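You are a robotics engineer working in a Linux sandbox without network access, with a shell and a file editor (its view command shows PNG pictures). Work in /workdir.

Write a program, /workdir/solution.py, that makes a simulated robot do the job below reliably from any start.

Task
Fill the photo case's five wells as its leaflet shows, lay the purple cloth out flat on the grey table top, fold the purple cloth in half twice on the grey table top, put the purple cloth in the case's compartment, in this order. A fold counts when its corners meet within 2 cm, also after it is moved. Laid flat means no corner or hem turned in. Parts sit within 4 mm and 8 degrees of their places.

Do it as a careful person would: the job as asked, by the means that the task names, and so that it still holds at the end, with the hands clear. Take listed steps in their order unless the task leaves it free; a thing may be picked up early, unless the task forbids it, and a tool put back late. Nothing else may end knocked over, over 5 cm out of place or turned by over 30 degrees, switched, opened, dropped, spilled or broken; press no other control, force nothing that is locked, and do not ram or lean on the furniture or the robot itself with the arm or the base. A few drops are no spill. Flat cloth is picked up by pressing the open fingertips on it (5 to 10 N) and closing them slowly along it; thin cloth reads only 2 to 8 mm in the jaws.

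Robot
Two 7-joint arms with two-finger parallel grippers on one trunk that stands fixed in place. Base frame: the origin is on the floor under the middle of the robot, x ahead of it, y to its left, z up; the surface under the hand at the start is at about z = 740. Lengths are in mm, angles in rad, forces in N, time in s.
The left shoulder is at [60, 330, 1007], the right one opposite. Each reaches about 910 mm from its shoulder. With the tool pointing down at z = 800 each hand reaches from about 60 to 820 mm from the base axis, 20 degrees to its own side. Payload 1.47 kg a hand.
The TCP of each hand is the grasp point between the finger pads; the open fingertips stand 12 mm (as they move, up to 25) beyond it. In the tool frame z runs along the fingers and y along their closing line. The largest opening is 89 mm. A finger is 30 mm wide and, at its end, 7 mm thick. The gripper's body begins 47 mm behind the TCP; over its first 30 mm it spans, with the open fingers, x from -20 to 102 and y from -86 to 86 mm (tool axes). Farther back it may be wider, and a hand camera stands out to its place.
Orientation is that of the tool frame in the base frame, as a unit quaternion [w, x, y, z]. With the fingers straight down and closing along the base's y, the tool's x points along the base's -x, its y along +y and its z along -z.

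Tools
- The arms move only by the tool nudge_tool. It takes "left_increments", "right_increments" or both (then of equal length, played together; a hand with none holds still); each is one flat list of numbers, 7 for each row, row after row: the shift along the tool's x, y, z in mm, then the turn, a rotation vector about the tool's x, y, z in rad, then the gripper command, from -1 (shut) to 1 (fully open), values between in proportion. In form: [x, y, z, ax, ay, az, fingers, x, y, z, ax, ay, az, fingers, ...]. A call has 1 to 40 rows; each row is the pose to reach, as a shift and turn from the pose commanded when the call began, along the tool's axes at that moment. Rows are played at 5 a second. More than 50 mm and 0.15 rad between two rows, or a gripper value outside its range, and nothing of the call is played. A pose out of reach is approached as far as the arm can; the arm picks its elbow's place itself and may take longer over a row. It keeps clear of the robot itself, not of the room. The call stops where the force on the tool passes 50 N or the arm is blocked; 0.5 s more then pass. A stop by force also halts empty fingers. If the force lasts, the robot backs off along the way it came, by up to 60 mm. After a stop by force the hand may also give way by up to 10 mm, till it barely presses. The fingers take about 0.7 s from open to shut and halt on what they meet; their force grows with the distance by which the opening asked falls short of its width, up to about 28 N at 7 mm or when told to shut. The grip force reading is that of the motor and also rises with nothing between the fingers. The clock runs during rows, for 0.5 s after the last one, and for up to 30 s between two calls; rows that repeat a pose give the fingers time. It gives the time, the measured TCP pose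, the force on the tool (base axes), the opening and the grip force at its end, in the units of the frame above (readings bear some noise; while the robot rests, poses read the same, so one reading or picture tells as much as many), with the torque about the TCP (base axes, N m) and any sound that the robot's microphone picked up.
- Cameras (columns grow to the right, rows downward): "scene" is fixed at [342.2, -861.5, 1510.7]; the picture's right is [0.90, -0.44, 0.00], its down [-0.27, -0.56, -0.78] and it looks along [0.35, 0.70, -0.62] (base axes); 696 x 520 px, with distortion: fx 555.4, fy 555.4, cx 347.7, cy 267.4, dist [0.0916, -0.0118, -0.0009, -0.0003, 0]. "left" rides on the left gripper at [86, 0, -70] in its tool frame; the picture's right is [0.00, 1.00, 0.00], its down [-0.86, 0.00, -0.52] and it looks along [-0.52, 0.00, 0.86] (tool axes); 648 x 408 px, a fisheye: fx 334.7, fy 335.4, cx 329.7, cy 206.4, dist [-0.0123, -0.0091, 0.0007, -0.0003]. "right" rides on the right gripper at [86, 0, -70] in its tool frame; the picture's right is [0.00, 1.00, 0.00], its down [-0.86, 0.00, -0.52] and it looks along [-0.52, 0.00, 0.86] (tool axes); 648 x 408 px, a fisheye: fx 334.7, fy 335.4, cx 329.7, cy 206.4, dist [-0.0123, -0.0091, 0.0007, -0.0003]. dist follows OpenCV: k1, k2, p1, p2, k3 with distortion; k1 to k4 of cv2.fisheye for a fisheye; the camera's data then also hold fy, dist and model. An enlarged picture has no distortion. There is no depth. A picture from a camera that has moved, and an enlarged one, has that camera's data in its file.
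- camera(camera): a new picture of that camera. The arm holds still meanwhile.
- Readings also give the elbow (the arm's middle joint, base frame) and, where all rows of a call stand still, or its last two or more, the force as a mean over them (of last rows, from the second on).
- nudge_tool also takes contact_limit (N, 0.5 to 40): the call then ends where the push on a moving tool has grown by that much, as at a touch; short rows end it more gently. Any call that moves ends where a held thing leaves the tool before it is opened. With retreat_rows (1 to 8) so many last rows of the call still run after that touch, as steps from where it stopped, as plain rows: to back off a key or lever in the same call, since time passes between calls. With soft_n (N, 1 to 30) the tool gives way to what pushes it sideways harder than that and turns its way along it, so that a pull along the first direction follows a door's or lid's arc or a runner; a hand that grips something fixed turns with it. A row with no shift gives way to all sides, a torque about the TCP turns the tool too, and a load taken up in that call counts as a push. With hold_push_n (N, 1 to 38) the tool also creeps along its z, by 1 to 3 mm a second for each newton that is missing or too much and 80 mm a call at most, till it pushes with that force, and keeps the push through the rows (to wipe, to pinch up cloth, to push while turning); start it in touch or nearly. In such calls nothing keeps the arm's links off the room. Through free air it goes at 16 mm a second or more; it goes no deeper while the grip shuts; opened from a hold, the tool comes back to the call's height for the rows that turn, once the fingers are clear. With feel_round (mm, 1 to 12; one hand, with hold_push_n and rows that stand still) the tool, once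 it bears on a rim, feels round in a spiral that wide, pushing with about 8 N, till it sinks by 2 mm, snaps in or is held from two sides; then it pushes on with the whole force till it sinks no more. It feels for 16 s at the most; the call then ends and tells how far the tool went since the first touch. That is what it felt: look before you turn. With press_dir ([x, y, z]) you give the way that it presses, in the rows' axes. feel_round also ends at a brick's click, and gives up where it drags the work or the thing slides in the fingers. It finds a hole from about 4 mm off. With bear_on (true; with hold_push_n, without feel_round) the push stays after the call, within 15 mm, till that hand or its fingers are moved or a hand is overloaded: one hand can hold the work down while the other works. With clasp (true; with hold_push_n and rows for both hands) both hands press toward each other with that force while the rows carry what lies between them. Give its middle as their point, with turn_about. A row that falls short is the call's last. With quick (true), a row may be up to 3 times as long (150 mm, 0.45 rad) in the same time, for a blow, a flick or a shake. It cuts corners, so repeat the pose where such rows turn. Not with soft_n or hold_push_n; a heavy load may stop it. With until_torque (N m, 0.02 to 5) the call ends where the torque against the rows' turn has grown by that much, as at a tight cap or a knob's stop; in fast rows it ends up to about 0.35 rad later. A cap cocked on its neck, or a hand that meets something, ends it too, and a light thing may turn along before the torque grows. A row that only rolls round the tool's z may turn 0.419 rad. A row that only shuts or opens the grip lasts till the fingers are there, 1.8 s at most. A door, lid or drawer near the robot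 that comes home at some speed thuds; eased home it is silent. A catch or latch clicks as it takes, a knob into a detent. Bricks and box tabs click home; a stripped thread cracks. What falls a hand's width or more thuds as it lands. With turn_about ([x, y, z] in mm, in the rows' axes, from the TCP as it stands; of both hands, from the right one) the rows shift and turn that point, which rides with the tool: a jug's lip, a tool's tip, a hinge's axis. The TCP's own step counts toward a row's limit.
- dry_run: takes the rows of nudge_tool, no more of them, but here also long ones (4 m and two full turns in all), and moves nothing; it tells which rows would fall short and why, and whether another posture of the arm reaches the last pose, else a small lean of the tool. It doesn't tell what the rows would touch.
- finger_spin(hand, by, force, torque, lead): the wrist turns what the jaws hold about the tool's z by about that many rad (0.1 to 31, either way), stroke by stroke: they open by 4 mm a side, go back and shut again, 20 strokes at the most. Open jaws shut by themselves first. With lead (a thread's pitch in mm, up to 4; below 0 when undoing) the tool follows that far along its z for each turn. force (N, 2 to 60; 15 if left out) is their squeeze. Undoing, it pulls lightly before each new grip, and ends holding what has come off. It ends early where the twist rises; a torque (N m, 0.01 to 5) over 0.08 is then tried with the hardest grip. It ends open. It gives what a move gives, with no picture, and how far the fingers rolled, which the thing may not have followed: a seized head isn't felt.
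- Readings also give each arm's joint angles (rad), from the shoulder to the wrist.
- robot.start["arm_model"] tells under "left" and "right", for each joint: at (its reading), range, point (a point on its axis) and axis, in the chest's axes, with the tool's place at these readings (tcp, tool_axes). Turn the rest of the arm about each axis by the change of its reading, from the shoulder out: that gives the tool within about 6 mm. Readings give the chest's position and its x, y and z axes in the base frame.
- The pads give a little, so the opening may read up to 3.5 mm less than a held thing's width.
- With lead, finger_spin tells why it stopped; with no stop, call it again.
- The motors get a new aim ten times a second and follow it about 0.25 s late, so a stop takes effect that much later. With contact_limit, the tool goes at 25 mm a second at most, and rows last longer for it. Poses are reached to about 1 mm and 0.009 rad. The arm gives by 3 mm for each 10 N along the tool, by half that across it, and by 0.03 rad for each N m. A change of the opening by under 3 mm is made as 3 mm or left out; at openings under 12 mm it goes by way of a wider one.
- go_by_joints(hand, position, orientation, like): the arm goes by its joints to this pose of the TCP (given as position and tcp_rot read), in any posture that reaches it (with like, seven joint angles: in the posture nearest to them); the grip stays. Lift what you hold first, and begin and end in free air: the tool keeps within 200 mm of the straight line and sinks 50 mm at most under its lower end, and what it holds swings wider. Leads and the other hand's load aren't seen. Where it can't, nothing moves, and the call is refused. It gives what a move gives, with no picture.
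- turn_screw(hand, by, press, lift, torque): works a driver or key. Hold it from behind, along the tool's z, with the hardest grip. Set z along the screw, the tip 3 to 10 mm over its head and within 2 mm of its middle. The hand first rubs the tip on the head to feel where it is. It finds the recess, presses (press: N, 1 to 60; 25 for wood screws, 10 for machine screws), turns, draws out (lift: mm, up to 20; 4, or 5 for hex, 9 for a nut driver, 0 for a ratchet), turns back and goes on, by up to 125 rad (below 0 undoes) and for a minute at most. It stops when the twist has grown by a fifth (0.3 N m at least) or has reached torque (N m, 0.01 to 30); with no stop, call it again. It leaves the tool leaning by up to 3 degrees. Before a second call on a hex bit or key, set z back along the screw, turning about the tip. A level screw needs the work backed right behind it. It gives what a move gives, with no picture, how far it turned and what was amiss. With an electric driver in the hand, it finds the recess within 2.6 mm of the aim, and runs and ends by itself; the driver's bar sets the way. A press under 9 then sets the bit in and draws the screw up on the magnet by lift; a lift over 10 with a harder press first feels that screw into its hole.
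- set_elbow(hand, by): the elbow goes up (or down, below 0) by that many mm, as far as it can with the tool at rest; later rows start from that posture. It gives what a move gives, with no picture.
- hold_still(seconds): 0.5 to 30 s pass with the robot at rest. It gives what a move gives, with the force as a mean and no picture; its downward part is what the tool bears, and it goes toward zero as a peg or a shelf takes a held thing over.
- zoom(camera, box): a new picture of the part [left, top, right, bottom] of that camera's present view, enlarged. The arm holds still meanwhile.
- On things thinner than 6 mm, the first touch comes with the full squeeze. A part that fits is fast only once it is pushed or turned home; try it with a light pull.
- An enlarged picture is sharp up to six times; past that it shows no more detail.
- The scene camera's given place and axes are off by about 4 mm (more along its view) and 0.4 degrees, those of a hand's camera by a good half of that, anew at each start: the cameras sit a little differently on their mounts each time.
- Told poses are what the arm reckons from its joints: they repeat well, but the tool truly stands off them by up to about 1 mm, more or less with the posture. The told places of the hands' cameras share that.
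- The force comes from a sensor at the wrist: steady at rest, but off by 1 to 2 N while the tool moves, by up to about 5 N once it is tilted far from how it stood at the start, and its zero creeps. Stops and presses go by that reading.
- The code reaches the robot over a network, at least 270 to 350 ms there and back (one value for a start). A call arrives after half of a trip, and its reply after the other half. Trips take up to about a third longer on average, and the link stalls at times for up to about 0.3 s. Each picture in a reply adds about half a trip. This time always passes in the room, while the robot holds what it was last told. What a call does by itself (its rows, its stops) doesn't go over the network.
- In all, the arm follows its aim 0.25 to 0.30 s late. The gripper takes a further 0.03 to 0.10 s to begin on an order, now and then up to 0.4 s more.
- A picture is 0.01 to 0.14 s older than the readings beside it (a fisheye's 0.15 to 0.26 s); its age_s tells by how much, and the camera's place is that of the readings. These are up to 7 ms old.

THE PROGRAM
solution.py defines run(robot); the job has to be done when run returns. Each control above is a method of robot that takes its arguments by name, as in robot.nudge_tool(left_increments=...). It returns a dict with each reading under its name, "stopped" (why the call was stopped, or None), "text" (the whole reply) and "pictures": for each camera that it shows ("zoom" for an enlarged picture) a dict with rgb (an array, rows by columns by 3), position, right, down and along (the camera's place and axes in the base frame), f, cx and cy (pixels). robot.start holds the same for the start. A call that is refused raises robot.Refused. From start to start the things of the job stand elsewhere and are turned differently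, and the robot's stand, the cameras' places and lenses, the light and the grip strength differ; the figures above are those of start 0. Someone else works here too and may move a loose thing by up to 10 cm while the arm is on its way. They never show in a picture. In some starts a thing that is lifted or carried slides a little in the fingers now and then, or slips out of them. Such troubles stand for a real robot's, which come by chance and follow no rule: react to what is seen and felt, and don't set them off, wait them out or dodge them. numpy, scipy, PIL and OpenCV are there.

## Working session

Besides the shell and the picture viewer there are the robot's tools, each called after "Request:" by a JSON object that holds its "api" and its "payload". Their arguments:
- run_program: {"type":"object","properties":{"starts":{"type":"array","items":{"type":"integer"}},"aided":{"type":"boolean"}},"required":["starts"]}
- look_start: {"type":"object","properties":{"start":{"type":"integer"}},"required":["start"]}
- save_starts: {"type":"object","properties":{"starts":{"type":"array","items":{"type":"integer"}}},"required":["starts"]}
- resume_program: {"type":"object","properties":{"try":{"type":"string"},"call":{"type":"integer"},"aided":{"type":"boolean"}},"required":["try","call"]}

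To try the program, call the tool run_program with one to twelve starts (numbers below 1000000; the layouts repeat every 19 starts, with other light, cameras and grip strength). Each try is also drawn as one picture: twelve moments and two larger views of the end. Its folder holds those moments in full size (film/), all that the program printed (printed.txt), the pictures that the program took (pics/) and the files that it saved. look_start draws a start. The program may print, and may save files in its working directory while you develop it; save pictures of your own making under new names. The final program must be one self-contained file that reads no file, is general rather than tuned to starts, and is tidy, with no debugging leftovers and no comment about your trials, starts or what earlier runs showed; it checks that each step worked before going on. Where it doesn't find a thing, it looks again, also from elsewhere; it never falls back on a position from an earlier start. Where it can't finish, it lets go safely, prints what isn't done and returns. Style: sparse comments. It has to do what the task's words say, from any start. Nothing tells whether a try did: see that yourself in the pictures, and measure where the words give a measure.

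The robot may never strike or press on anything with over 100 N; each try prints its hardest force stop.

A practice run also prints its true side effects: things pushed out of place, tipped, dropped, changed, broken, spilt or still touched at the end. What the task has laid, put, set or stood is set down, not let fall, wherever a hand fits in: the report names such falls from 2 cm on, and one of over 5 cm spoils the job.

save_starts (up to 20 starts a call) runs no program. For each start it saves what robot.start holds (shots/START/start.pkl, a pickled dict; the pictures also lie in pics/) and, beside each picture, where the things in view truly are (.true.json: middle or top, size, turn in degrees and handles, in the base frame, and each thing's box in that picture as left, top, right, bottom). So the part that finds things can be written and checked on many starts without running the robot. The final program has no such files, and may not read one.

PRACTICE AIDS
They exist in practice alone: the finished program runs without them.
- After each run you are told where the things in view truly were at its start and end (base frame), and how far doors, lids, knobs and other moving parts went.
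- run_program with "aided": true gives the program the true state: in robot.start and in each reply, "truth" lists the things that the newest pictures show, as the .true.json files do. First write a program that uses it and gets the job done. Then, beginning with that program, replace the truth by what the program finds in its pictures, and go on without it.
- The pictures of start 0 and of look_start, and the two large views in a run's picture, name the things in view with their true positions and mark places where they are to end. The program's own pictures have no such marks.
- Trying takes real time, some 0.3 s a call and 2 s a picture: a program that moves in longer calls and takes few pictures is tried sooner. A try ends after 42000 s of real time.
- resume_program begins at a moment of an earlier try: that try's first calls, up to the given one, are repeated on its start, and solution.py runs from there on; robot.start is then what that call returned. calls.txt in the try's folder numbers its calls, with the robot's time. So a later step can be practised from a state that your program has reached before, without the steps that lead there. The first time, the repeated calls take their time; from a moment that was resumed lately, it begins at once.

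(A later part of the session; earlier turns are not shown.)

View /workdir/v/a.png

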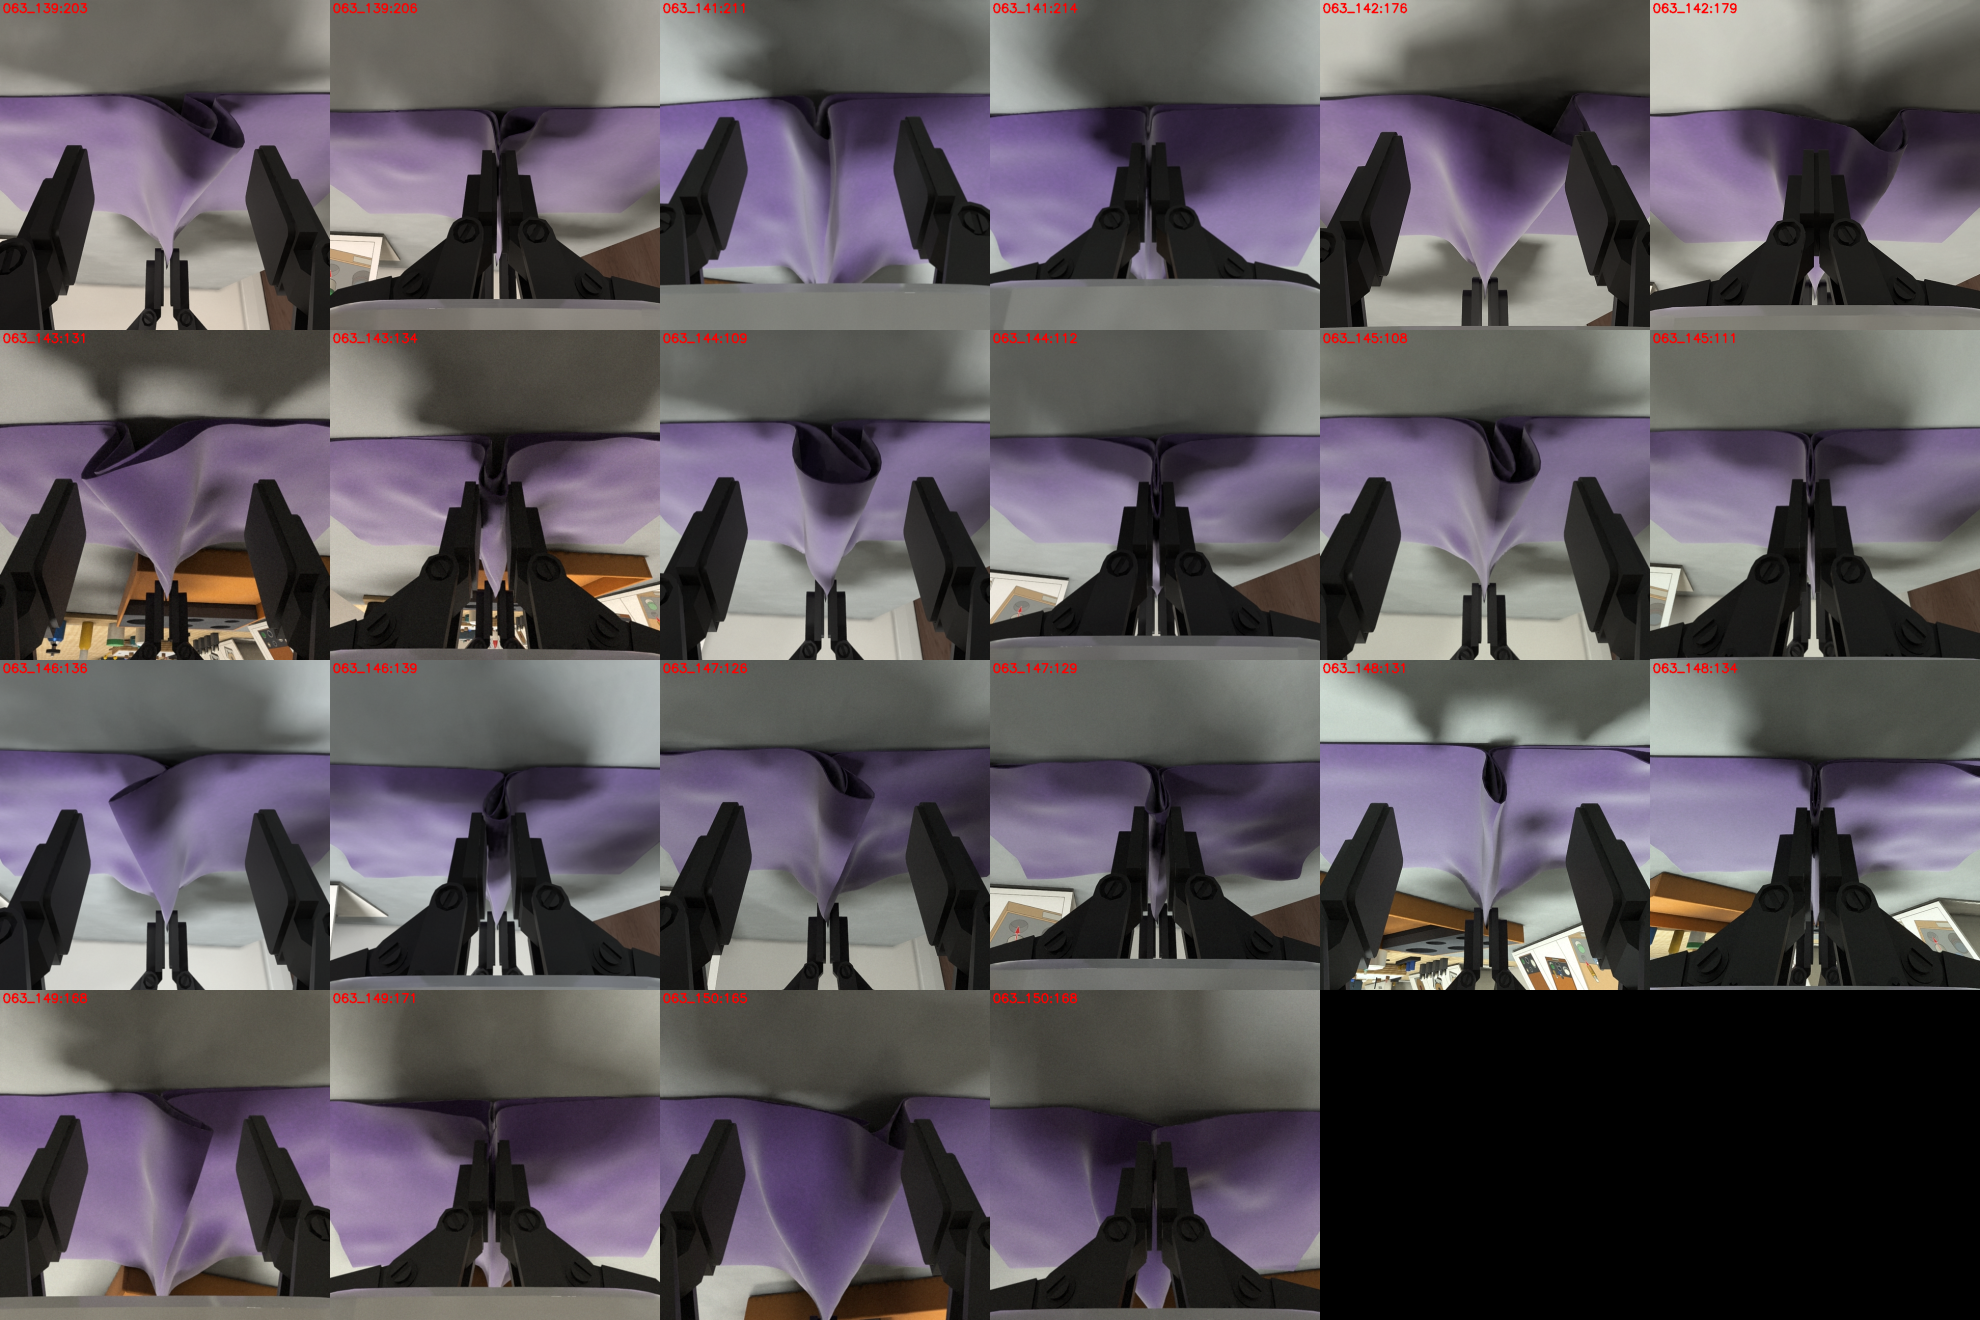

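```bash
cd /workdir; wc -l src/*.py
```

```text
   257 src/base.py
   542 src/cloth.py
   185 src/clothplan.py
   127 src/clothsee.py
   106 src/main.py
   243 src/motion.py
   263 src/parts.py
   165 src/partsee.py
   144 src/room.py
   216 src/roomsee.py
  2248 total
```

```bash
cd /workdir; cat src/cloth.py
```

```text
# ---------------------------------------------------------------- handling the cloth

PINCH_FORCE = 8.0
THICK_RIDGE = 3.0
SLANT = 40
SURVEY_PITCH = 26
STROKED_DIAGONAL = 498.0
LOOP_PULL, TIDY_PULL = 30.0, 65.0


def holds_cloth(hand):
    return 0.6 < hand.width < 22


def above(route, height, opening=None):
    return {hand: [(poses[0][0] + height * UP, poses[0][1], opening)] for hand, poses in route.items()}


def anywhere(centres, _):
    return excess(np.linalg.norm(centres - [480, 150], axis=-1), 150)


class Folder:
    def __init__(self, robot, room):
        self.robot, self.room, self.planner = robot, room, Planner(robot, room)
        self.chance = np.random.default_rng(0)
        self.ahead = 0.0
        self.last_held, self.doubled = [], False

    # ---- looking

    def survey(self, z=TABLE_Z + 2, yaw=180):
        robot, room = self.robot, self.room
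        for _ in range(5):
            hand, aim = robot.left if room.cloth[1] > 0 else robot.right, at(room.cloth, TABLE_Z)
            robot.rearrange({hand: (*hand.vantage(aim, 500, yaw, -SURVEY_PITCH, SURVEY_PITCH), MAX_OPENING)})
            wide = robot.look(hand)
            heap = find_heap([wide], room.table)
            if heap is None:
                room.survey()
                continue
            room.cloth = (heap.min(0) + heap.max(0)) / 2
            if norm(room.cloth - aim[:2]) < 80:
                radius = np.abs(at(heap - room.cloth, 0) @ wide.axes[:, :2]).max() + 35
                shape = Silhouette(robot.zoom(hand, at(room.cloth, TABLE_Z), radius), room.cloth, z)
                if shape.share < 0.03:
                    continue
                say("survey", shape.centre, shape.share * 100, [(t.corner.round().tolist(), round(t.flaw, 1)) for t in shape.tips], [round(length_of(e)) for e in shape.edges])
                Spy.me.cloth()
                room.check_case(wide)
                return shape
        raise GiveUp("the cloth was not found")

    def calibrate(self, shape):
        """Learn how the left camera sits, from a second picture of the flat cloth with the hand turned round."""
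        hand, first = self.robot.left, shape.view
        other = self.survey(yaw=20)
        slides = turn([0, 1, 0], -SURVEY_PITCH)[:, :2]
        shift = slides @ np.linalg.lstsq(((first.tool[1] - other.view.tool[1]) @ slides)[:2], other.centre - shape.centre, rcond=None)[0]
        say("  left mount", shift)
        if norm(shift) < 9:
            hand.mount[:3] += shift
            other.view.remount(hand.mount)
        return Silhouette(other.view, other.centre, other.z)

    # ---- moving

    def approach(self, goals, shape):
        """Bring the hands over the cloth; with a shape, True only if it still lies so."""
        robot, first = self.robot, next(iter(goals))
        for hand in goals:
            robot.untangle(hand)
        return robot.rearrange(goals) and (shape is None or shape.matches(robot.look(first), first.pos))

    def touch(self, grasp, route, shape, hands=None):
        """Set the fingertips, or only those of some hands, on the cloth at the route's start."""
        if self.approach({hand: path[0] for hand, path in above(route, HOVER, grasp.opening).items()}, shape):
            if self.lower({hand: route[hand] for hand in hands or route}):
                return True
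            self.release(grasp.hands, grasp.opening)
        return False

    def lower(self, route):
        self.robot.follow(above(route, -2), speed=25, settle=0, contact_limit=5)
        return all(hand.pos[2] < poses[0][0][2] + 18 for hand, poses in route.items())

    def gather(self, hands, opening):
        """Press the open fingertips on the cloth and close them along it."""
        for _ in range(3):
            openings = [opening] * 3 + [*np.arange(opening - 8, 14, -8), 0, 0]
            if self.robot.play({hand: [(hand.pos, hand.rot, width) for width in openings] for hand in hands}, hold_push_n=PINCH_FORCE):
                return
            opening = min(hand.width for hand in hands)

    def pinch(self, grasp, route, shape=None):
        """Pinch the cloth up and try the hold."""
        if self.touch(grasp, route, shape):
            self.gather(route, grasp.opening)
            say("  pinched", [hand.width for hand in route])
            Spy.me.cloth()
            if all(map(holds_cloth, route)) and self.robot.follow(above(route, 18), speed=90) and all(map(holds_cloth, route)):
                say("  lifted", [hand.width for hand in route])
                return True
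            self.unpinch(route, grasp.opening)
        return False

    def clamp(self, hand, tip, opening):
        """Shut the fingers without pressing, their tips staying at that height."""
        self.robot.play({hand: [(tip - tip_length(max(width, 16)) * hand.rot[:, 2], hand.rot, width)
                                for width in [*np.arange(opening - 12, 18, -12), 16, 0, 0]]})

    def pinch_doubled(self, grasp, route, shape):
        """Raise the crease and draw it outward: both layers then stand in a loop at the open edge, where the other hand takes them."""
        robot, (edge, crease), (tip, _, _) = self.robot, grasp.hands, grasp.start[0]
        if not self.touch(grasp, route, shape, [crease]):
            return False
        self.gather([crease], grasp.opening)
        pull = LOOP_PULL * unit(at(grasp.start[1][0] - tip, 0))
        tip = route[edge][0][0] + tip_length(grasp.opening) * edge.rot[:, 2] + pull + 26 * UP
        low = tip - tip_length(64) * edge.rot[:, 2]
        say("  crease", crease.width)
        if holds_cloth(crease):
            robot.follow({crease: [(crease.pos + 70 * UP, None, None), (crease.pos + 45 * UP + pull, None, None)],
                          edge: [(low + 24 * UP - back * pull, None, 64) for back in (2, 1)]}, speed=60)
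            say("  LOOP", robot.zoom(edge, tip, 75) and Spy.me.n)
            robot.follow({edge: [(low + 29 * UP, None, None), (low, None, None)]}, speed=60, settle=0)
            self.clamp(edge, tip, 64)
            say("  pinched", [hand.width for hand in route], robot.zoom(edge, tip, 75) and Spy.me.n)
            if all(map(holds_cloth, route)):
                return True
            self.release([edge], 64)
        self.unpinch({crease: route[crease]}, grasp.opening, True)
        return False

    def unpinch(self, route, opening, smooth=False):
        self.robot.follow(above(route, 3), speed=25, settle=0, contact_limit=5)
        if smooth:
            self.robot.play({hand: [(hand.pos, hand.rot, width) for width in opening * ramp(np.arange(10), 3, 8)] for hand in route},
                            hold_push_n=PINCH_FORCE)
        self.release(list(route), opening)

    def scoop(self, grasp, route, shape):
        """Slip the lower of the slanted fingers under the raised crease and shut the upper one on it."""
        robot = self.robot

        def poses(lead, back=0):
            return {hand: [(position + (grasp.opening - 4) / 2 * upper_side(rot) + at(lead * heading(grasp.ahead), 0) - back * rot[:, 2],
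                            rot, grasp.opening)] for hand, ((position, rot, _), *_) in route.items()}

        if self.approach({hand: path[0] for hand, path in poses(6, HOVER).items()}, shape):
            robot.follow(poses(6), speed=25, settle=0, contact_limit=5)
            if all(hand.pos[2] < path[0][0][2] + 8 for hand, path in poses(6).items()):
                robot.follow(poses(0), speed=25, settle=0)
                robot.grip(route, 16, rows=4, settle=0)
                robot.grip(route, 0, settle=2)
                say("  scooped", [hand.width for hand in route])
                if all(map(holds_cloth, route)):
                    return True
            self.release(grasp.hands, grasp.opening)
        return False

    def release(self, hands, opening):
        robot = self.robot
        robot.grip(hands, opening, rows=2, settle=0)
        robot.follow({hand: [(hand.pos - 25 * hand.rot[:, 2] + height * UP, None, None) for height in (0, HOVER - 25)]
                      for hand in hands}, speed=120, settle=0)
        for hand in hands:
            self.shed(hand)

    def shed(self, hand):
        """If the cloth clings to an open finger, rub it off on the table."""
        robot = self.robot
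        for force in (6, 9, 12):
            if not clings(robot.look(hand, bare=True), hand):
                return
            say("  snag", hand.side)
            robot.move(hand, rot=tool_axes(hand.yaw()), opening=14)
            robot.move(hand, at(hand.pos, TABLE_Z + 20), speed=25, contact_limit=4)
            robot.grip([hand], 75, rows=6, hold_push_n=force)
            robot.move(hand, hand.pos + 90 * UP, speed=120)

    def carry(self, route, first, last):
        arrived = self.robot.follow({hand: poses[first:last] for hand, poses in route.items()}, speed=150)
        say("  w", [hand.width for hand in route])
        Spy.me.cloth()
        return all(holds_cloth(hand) and (arrived or norm(hand.pos - poses[last - 1][0]) < 25) for hand, poses in route.items())

    def lay(self, route, first, opening):
        """Follow the route to its end on the table and let go."""
        if all(map(holds_cloth, route)) and self.carry(route, first, -1):
            self.robot.follow({hand: poses[-1:] for hand, poses in route.items()}, speed=25, contact_limit=6)
            self.last_held = [(hand.fingertips()[:2], hand.width > THICK_RIDGE) for hand in route]
            self.release(list(route), opening)
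        else:
            self.put_down()

    def way_down(self, hands, sheet, lure=anywhere):
        """A route that lays the cloth which those hands hold now, or None."""
        tips = [hand.fingertips() for hand in hands]
        line = bearing(tips[0] - tips[1]) if len(hands) == 2 else hands[0].yaw()
        grasps = []
        for ahead in [self.ahead] if len(hands) == 2 else line + np.arange(0, 360, 90):
            flips = [90 * round(wrap(hand.yaw() - ahead) / 90) for hand in hands]
            grasps.append((0, Grasp(ahead, 30, hands, [(tip, ahead) for tip in tips], flips)))

        def frames(grasp, end, goal):
            return sheet.carry(grasp, grasp.middle, grasp.ahead, end, goal, sheet.span - 8) + sheet.lay(grasp, end, goal)

        way = self.planner.best_way(grasps, sheet, lure, frames, holding=True)
        if way:
            self.room.cloth = way[1] - sheet.hang / 2 * heading(way[2])
        return way and way[3]

    def put_down(self):
        """Lay the cloth on the table with one hand, if any still holds it."""
        robot = self.robot
        hand, idle = sorted(robot.hands, key=holds_cloth, reverse=True)
        robot.grip([idle] if holds_cloth(hand) else robot.hands, 50)
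        lift = [(at(hand.pos, max(hand.pos[2], TABLE_Z + 200)), None, None)]
        robot.follow({hand: 2 * lift, idle: [(at(idle.pos, max(idle.pos[2], TABLE_Z + 200)), None, None), idle.rest()]})
        if holds_cloth(hand):
            route = self.way_down([hand], Sheet(0, 380, 0, 12))
            if route and self.carry(route, 0, -1):
                robot.follow({hand: route[hand][-1:]}, speed=25, contact_limit=6)
            elif holds_cloth(hand):
                robot.move(hand, at(hand.pos, TABLE_Z + 45), speed=25, contact_limit=4)
            self.last_held = []
            self.release([hand], 44)

    # ---- laying it flat

    def corner_spot(self, tip, side, inset):
        """Where to pinch a tip across the edge before it (0) or after it (1), and the direction to close in."""
        along = tip.sides[side]
        inward = left_of(along) * (1 if side else -1)
        reach = 30 if tip.notch else np.clip(8 + (inset + 25) / np.tan(np.radians(tip.angle + 0.1)), 20, 60)
        return tip.corner + reach * along + inset * inward, bearing(-inward)

    def hems(self, shape, inset):
        """Pairs of pinches (place, closing direction) that may hold one hem, each with a doubt that is near 0 for a whole, plain one."""
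        frills = np.maximum(shape.bends(6), 0)
        for pair in permutations(shape.tips, 2):
            first, second = pair
            length = norm(first.corner - second.corner)
            again = [thick for tip in pair for xy, thick in self.last_held if norm(tip.xy - xy) < 60]
            doubt = 0.3 * len(again) + 0.8 * sum(again) + 1.5 * (len(again) > 1)
            shortness = (CLOTH_SIDE - 10 - length) / (55 - 30 * ramp(shape.share, 0.7, 0.85))
            spots = [self.corner_spot(first, 1, inset), self.corner_spot(second, 0, inset)]
            yield (doubt + max((length - CLOTH_SIDE - 8) / 10, shortness, 0) + 0.35 * (first.flaw + second.flaw)
                   + min(shape.bulge(*pair) / 12, 5) + 1.8 * sum(shape.roughness(xy) for xy, _ in spots)), spots
            if shape.share < 0.3 and not (first.notch or second.notch):
                # In a heap the folds make smooth outlines, and a gathered hem a frilly one.
                arc = shape.between(*pair)
                yield (doubt + 3.5 - frills[arc].mean() / 6 + abs(2 * len(arc) - 0.58 * CLOTH_SIDE) / 70 + (first.angle + second.angle) / 100
                       + shape.bulge(*pair) / 80), [(tip.inside, facing([first.xy, second.xy])) for tip in pair]

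    def spread(self, shape, whim, over, inset):
        """Take the two tips likeliest to be the ends of a hem, pull them taut and draw the cloth over the table, if `over` on its other face."""
        robot, grasps, sure = self.robot, [], set()
        for doubt, spots in self.hems(shape, inset):
            if norm(spots[0][0] - spots[1][0]) > 80 and min(shape.depth(xy) for xy, _ in spots) > 6:
                ways = self.planner.grasps(bearing(spots[1][0] - spots[0][0]) - 90 + 180 * over, 50,
                                           [(xy, closing + 180 * over) for xy, closing in spots])
                sure.update(ways if doubt < 1.0 and shape.share > 0.75 else [])
                cost = 3 * doubt + whim * self.chance.random()
                grasps += [(cost, grasp) for grasp in ways]
        brink = self.room.table.centre[0] - self.room.table.half[0]
        sheet = Sheet(CLOTH_SIDE - 42, 328 - inset, 90, 18, SLANT if over else -SLANT, brink)

        def lure(centres, goal):
            return anywhere(centres, goal) + 1.5 * (goal != 0)

        def frames(grasp, end, goal):
            middle, span = grasp.middle + (60 if over else -60) * heading(grasp.ahead), grasp.span - 6
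            return [grasp.start, grasp.frame(middle, grasp.ahead, 140, span),
                    *sheet.carry(grasp, middle, grasp.ahead, end, goal, span), *sheet.lay(grasp, end, goal)]

        way = self.planner.best_way(sorted(grasps, key=lambda item: item[0])[:120], sheet, lure, frames)
        if way is None:
            return False
        say("  neat", "OVER" if over else "same" if inset < 30 else "deep", way[2], [c for c, g in grasps if g is way[0]], min(c for c, g in grasps))
        grasp, end, self.ahead, route = way
        if not self.pinch(grasp, route):
< truncated lines 286-304 >
...t where there is room."""
        spots = lattice(shape.centre - 200, shape.centre + 200, 20).reshape(-1, 2)
        for xy in self.chance.permutation(spots[shape.depth(spots) > 25]):
            ahead = self.chance.uniform(0, 360)
            for grasp in self.planner.grasps(ahead, 44, [(xy, ahead)]):
                steered = self.planner.steer(grasp, [grasp.start, grasp.frame(xy, ahead, 300)])
                if steered:
                    if self.pinch(grasp, steered[1]):
                        self.carry(steered[1], 1, 2)
                        self.put_down()
                    return
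        raise GiveUp("the cloth cannot be reached")

    def is_flat(self, shape):
        return shape.share > 0.965 and shape.is_oblong((326, 350), (326, 350), 7, 11) and self.room.case.gap(shape.outline).min() > -3

    def flatten(self, shape, rounds=24):
        """Lay the cloth anew until it is flat. Pinches well inside a doubled edge take its top layer alone."""
        best, stale, over = 0.0, 0, False
        for _ in range(rounds):
            best, stale = (shape.share, 0) if shape.share > best + 0.04 else (best, stale + 1)
            inset = 45 if self.doubled or stale == 2 and shape.share < 0.7 else 18
            if (stale >= 4 and shape.share < 0.7 or self.doubled and shape.share < 0.35
                    or not (self.spread(shape, stale, over, inset) or self.spread(shape, stale, not over, inset))):
                self.draw_out(shape)
                best = 0.0
            shape, self.doubled = self.survey(), False
            if shape.share > 0.94 and not self.is_flat(shape):
                corners = [corner for corner in shape.edges[:, 0] if -30 < shape.depth(corner) < -8]
                say("IRON", [corner.round().tolist() for corner in corners], shape.depth(shape.edges[:, 0]))
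                if any([self.iron(shape, corner) for corner in corners]):
                    shape = self.survey()
            if self.is_flat(shape):
                return shape
            over = shape.share > 0.85 and stale % 6 == 5
        raise GiveUp("the cloth would not lie flat")

    def stroke(self, first, last, closings, opening, swing=0):
        """The easiest grasp and route by which one hand goes from one point on the cloth to another, or None."""
        ways = [(*steered, grasp) for closing in closings for grasp in self.planner.grasps(closing, opening, [(first, closing)])
                if (steered := self.planner.steer(grasp, [grasp.start, grasp.frame(last, closing + swing, self.room.ground(last) - TABLE_Z)]))]
        return min(ways, key=lambda way: way[0])[:0:-1] if ways else None

    def iron(self, shape, corner, pad=5, opening=26, arch=7):
        """Sweep a corner out flat and arch it a little between the fingertips, which takes a curl out; False if it is out of reach."""
        robot, outward = self.robot, unit(corner - shape.centre)
        way = self.stroke(corner - 75 * outward, corner - (pad + opening / 2) * outward, [bearing(outward)], opening)
        say("  iron", bool(way), pad, opening, arch, way and [round(angle_between(p[1][:, 2], -UP)) for p in way[1][way[0].hands[0]]])
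        if way:
            (hand, (first, last)), = way[1].items()
            if self.approach({hand: (first[0] + HOVER * UP, first[1], opening)}, None):
                robot.follow({hand: [(first[0] + 20 * UP, None, None), (first[0] + 3.5 * UP, None, None), (last[0] + 3.5 * UP, last[1], None)]},
                             speed=60)
                robot.play({hand: [(hand.pos, hand.rot, opening - arch * (row > 4)) for row in range(9)]}, hold_push_n=PINCH_FORCE)
                say("  arched", hand.side, hand.width, robot.zoom(hand, at(corner, TABLE_Z), 45) and Spy.me.n)
                Spy.me.cloth()
                robot.move(hand, hand.pos + HOVER * UP, speed=120, settle=0)
                say("  ironed", robot.zoom(hand, at(corner, TABLE_Z), 45) and Spy.me.n)
                Spy.me.cloth()
        return bool(way)

    def square_up(self, shape):
        """Where the weave is askew, stroke the cloth outward along its shorter diagonal; True if that was tried."""
        short, long = sorted((shape.edges[::2, 0], shape.edges[1::2, 0]), key=length_of)
        along = unit(short[1] - short[0])
        say("  diagonals", length_of(short), length_of(long))
        ways = [(*steered, grasp) for closing in (bearing(along), bearing(along) + 90)
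                for grasp in self.planner.grasps(bearing(along) - 90, 20, [(short[0] + 45 * along, closing), (short[1] - 45 * along, closing)])
                if (steered := self.planner.steer(grasp, [grasp.start]))]
        if length_of(long) - length_of(short) < 7 or not ways:
            return False
        _, route, grasp = min(ways, key=lambda way: way[0])
        if self.touch(grasp, route, shape):
            stroke = at(along, 0) * (STROKED_DIAGONAL - length_of(short)) / 2
            self.robot.play({hand: [(hand.pos + side * share * stroke, hand.rot, 20) for share in ramp(np.arange(10), 1, 8)]
                             for hand, side in zip(grasp.hands, grasp.sides)}, hold_push_n=PINCH_FORCE)
            Spy.me.cloth()
            self.release(grasp.hands, 20)
        return True

    # ---- folding

    def turning(self, centres, ahead):
        """For each free wall's inward heading: the degrees that cloth at those places must turn on its way in."""
        way = self.room.compartment().centre - centres
        course = np.degrees(np.arctan2(way[..., 1], way[..., 0]))
        return {entry: np.abs(wrap(course - ahead)) + np.abs(wrap(entry - course))
                for entry in self.room.case.yaw + np.array([90, 180, 270])}

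    def lure_strip(self, centres, goal):
        left, right = (np.linalg.norm(centres - hand.shoulder[:2], axis=-1) for hand in self.robot.hands)
        turning = np.min([list(self.turning(centres, goal + side).values()) for side in (90, -90)], axis=(0, 1))
        in_line = ramp(abs(wrap(2 * goal + 56)), 70, 30)
        return 2 * in_line + excess(right - 630, 70) + excess(340 - left, 40) + excess(turning, 120)

    def lure_packet(self, centres, goal):
        tidied = centres + TIDY_PULL * heading(goal)
        right = np.linalg.norm(tidied - self.robot.right.shoulder[:2], axis=-1)
        turning = np.min(list(self.turning(tidied, goal).values()), axis=0)
        first, last = (self.room.case.gap(middles + 88 * heading(goal)) for middles in (centres, tidied))
        return (excess(turning, 30) + excess(right - 600, 200) + excess(62 - first, 8) + np.minimum(excess(62 - last, 12), 5)
                + excess(self.room.table.gap(tidied + 88 * heading(goal)) + 50, 30))

    def middles(self, shape, insets):
        """Spots on the middles of opposite long edges, the edge that trailed last coming first."""
        pairs = [sorted(pair, key=lambda edge: edge.mean(0) @ heading(self.ahead)) for pair in zip(shape.edges[:2], shape.edges[2:])]
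        return [[shape.inside(edge, inset) for edge, inset in zip(pair, insets)] for pair in pairs if length_of(pair[0]) > 250]

    def abreast(self, spots, opening):
        return [grasp for ahead in bearing(spots[0] - spots[1]) + np.array([90, -90])
                for grasp in self.planner.grasps(ahead, opening, [(xy, ahead) for xy in spots])]

    def across_strip(self, spots):
        """Grasps on the open edge and the crease; the hand at the open edge has its camera on the outside."""
        grasps = [grasp for grasp in self.abreast(spots, 48) if heading(grasp.start[0][1]) @ (spots[1] - spots[0]) > 0]
        for grasp in grasps:
            grasp.staggers, grasp.pitch_play = [(HOVER, 0), (HOVER, 45), (35, 45), (0, 45)], 6
        return grasps

    def halve(self, shape, grasps, sheet, lure, pinch, pull=0, fit=None):
        """Lift the cloth by two middles, so that its halves hang together, and lay it down; False if the arms cannot."""
        def frames(grasp, end, goal):
            middle, span = grasp.middle + pull * unit(grasp.start[1][0][:2] - grasp.middle), sheet.span - 2
            return [grasp.start, grasp.frame(middle, grasp.ahead, sheet.top, min(grasp.span, span)),
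                    *sheet.carry(grasp, middle, grasp.ahead, end, goal, span), *sheet.lay(grasp, end, goal)]

        way = self.planner.best_way([(0, grasp) for grasp in grasps], sheet, lure, frames, fit=fit)
        if way and pinch(way[0], way[3], shape):
            _, end, self.ahead, route = way
            self.room.cloth, self.doubled = end - sheet.hang / 2 * heading(self.ahead), True
            self.lay(route, 1, 32)
        return bool(way)

    def fold(self, shape):
        @cache
        def foldable(x, y, goal):
            return all(any(self.planner.steer(grasp, [grasp.start]) for grasp in self.across_strip([x, y] - np.outer([132, 12], heading(goal + error))))
                       for error in (-5, 5))

        grasps = [grasp for spots in self.middles(shape, (22, 22)) for grasp in self.abreast(spots, 46)]
        span = min([CLOTH_SIDE - 46] + [grasp.span for grasp in grasps])
        return self.halve(shape, grasps, Sheet(span, 157, 90, 12, SLANT), self.lure_strip, self.pinch, fit=foldable)

    def fold_again(self, shape):
        grasps = [grasp for spots in self.middles(shape, (24, 20)) for grasp in self.across_strip(spots)]
        sheet = Sheet(min([150] + [grasp.span for grasp in grasps]), 146, 70, 12, SLANT, tug=100)
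        return self.halve(shape, grasps, sheet, self.lure_packet, self.pinch_doubled, LOOP_PULL)

    def by_the_nose(self, shape):
        crease = shape.edge_facing(self.ahead)
        slant = SLANT if self.room.case.gap(crease.mean(0)) > 90 else 32
        return self.planner.grasps(facing(crease), 40, [(shape.inside(crease, 10), facing(crease))], slant)

    def tidy(self, shape, height=60, far=TIDY_PULL):
        """Draw the folded cloth a little way by its crease, which pulls hidden pleats out; False if there is no room."""
        room, ways = self.room, []
        for grasp, swing, pull in product(self.by_the_nose(shape), (0, 15, -15, 30, -30), (far, TIDY_PULL, 45)):
            ahead = grasp.ahead + swing
            places = [grasp.middle + run * heading(ahead + swing / 2) for run in (20, pull - 24, pull)]
            lying = Box(places[-1] - 72 * heading(ahead), ahead, 170, 170).outline(4)
            if room.case.gap(places[-1]) > 64 and room.table.gap(lying).max() < -10 and all(thing.gap(lying).min() > 10 for thing in room.furniture()):
                frames = [grasp.frame(xy, grasp.ahead + share * swing, z, 0, SLANT) for xy, share, z in zip(places, (0.3, 0.8, 1), (height, height, 12))]
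                if steered := self.planner.steer(grasp, [grasp.start] + frames):
                    ways.append((steered[0] + abs(swing) / 15 - pull / 15, grasp, steered[1], lying.mean(0), ahead))
        if ways:
            _, grasp, route, centre, ahead = min(ways, key=lambda way: way[0])
            say("  tidy", height, norm(centre - shape.centre), round(ahead - grasp.ahead))
            if self.scoop(grasp, route, shape):
                room.cloth, self.ahead = centre, ahead
                self.lay(route, 1, 32)
        return bool(ways)

    def is_strip(self, shape):
        return shape.is_oblong((150, 180), (320, 358), 10, 22)

    def is_packet(self, shape):
        return shape.is_oblong((145, 184), (145, 184), 10, 22)

    # ---- putting it in the case

    def ways_in(self, grasp, centre):
        """Frames that draw the folded cloth low over a wall of the compartment, or else lift it in, with their costs."""
        room = self.room
        goal, hanging = room.compartment().centre, Sheet(0, 150, 30, 22, SLANT)
        s = np.linspace(0.1, 1, 10)
        for entry, turning in self.turning(centre, grasp.ahead).items():
            # Dragged cloth follows like a trailer with its axle behind the middle.
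            first, last = centre - 45 * heading(grasp.ahead), goal - 45 * heading(entry)
            pull = norm(last - first) / 3
            curve = BPoly(np.array([first, first + pull * heading(grasp.ahead), last - pull * heading(entry), last])[:, None], [0, 1])
            course = unit(curve(s, 1))
            track, tips = curve(s) + 45 * course, curve(s) + 116 * course
            heights = np.minimum(np.interp(np.linalg.norm(tips - tips[-1], axis=1), (0, 60, 170), (22, 58, 70)), 15 + 220 * s)
            yield (excess(turning, 45) + excess(80 - room.foam().gap(track).min(), 10),
                   [grasp.frame(xy, bearing(way), height, 0, SLANT) for xy, way, height in zip(tips, course, heights)])
            yield (5 + turning / 200, [grasp.frame(centre, grasp.ahead, 200),
                                       *hanging.carry(grasp, centre, grasp.ahead, tips[-1], entry, 0), *hanging.lay(grasp, tips[-1], entry)])

    def settle_in(self, shape):
        """Press on the folded cloth in the compartment and slide it square into the middle."""
        goal = self.room.compartment()
        swing = np.mean([wrap(4 * (goal.yaw - facing(edge))) / 4 for edge in shape.edges])
        spot = shape.centre + 25 * unit(goal.centre - shape.centre)
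        end = goal.centre + (turn(UP, swing) @ at(spot - shape.centre, 0))[:2]
        way = self.stroke(spot, end, goal.yaw + np.array([0, 45, 90, 135]), 60, swing)
        say("  settle", end - spot, swing, bool(way))
        if way and self.touch(*way, None):
            hand = way[0].hands[0]
            self.robot.play({hand: [(hand.pos + share * at(end - spot, 0), turn(UP, share * swing) @ hand.rot, 60)
                                    for share in ramp(np.arange(14), 3, 12)]}, hold_push_n=6)
            self.release([hand], 60)
        return bool(way)

    def stow(self, shape):
        room = self.room
        self.robot.rearrange({})
        room.look_for_case()
        if room.compartment().gap(shape.centre) < 0:
            return self.settle_in(shape)
        ways = []
        for grasp in self.by_the_nose(shape):
            for cost, frames in self.ways_in(grasp, shape.centre):
                steered = self.planner.steer(grasp, [grasp.start] + frames)
                if steered:
                    ways.append((cost + steered[0] + 0.5 * (grasp.hands[0] is self.robot.left), grasp, steered[1]))
        if not ways:
            return False
        cost, grasp, route = min(ways, key=lambda way: way[0])
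        say("  stow", cost, grasp.hands[0].side, round(grasp.ahead), [p[0].round().tolist() for p in route[grasp.hands[0]][::5]], [round(angle_between(p[1][:, 2], -UP)) for p in route[grasp.hands[0]]])
        if self.scoop(grasp, route, shape):
            room.cloth = room.compartment().centre
            self.lay(route, 1, 32)
        return True

    def is_stowed(self, shape):
        self.robot.rearrange({})
        self.room.look_for_case()
        say("  inside", self.room.compartment().gap(shape.outline).max())
        return self.room.compartment().gap(shape.outline).max() < 3 and self.is_packet(shape)
```

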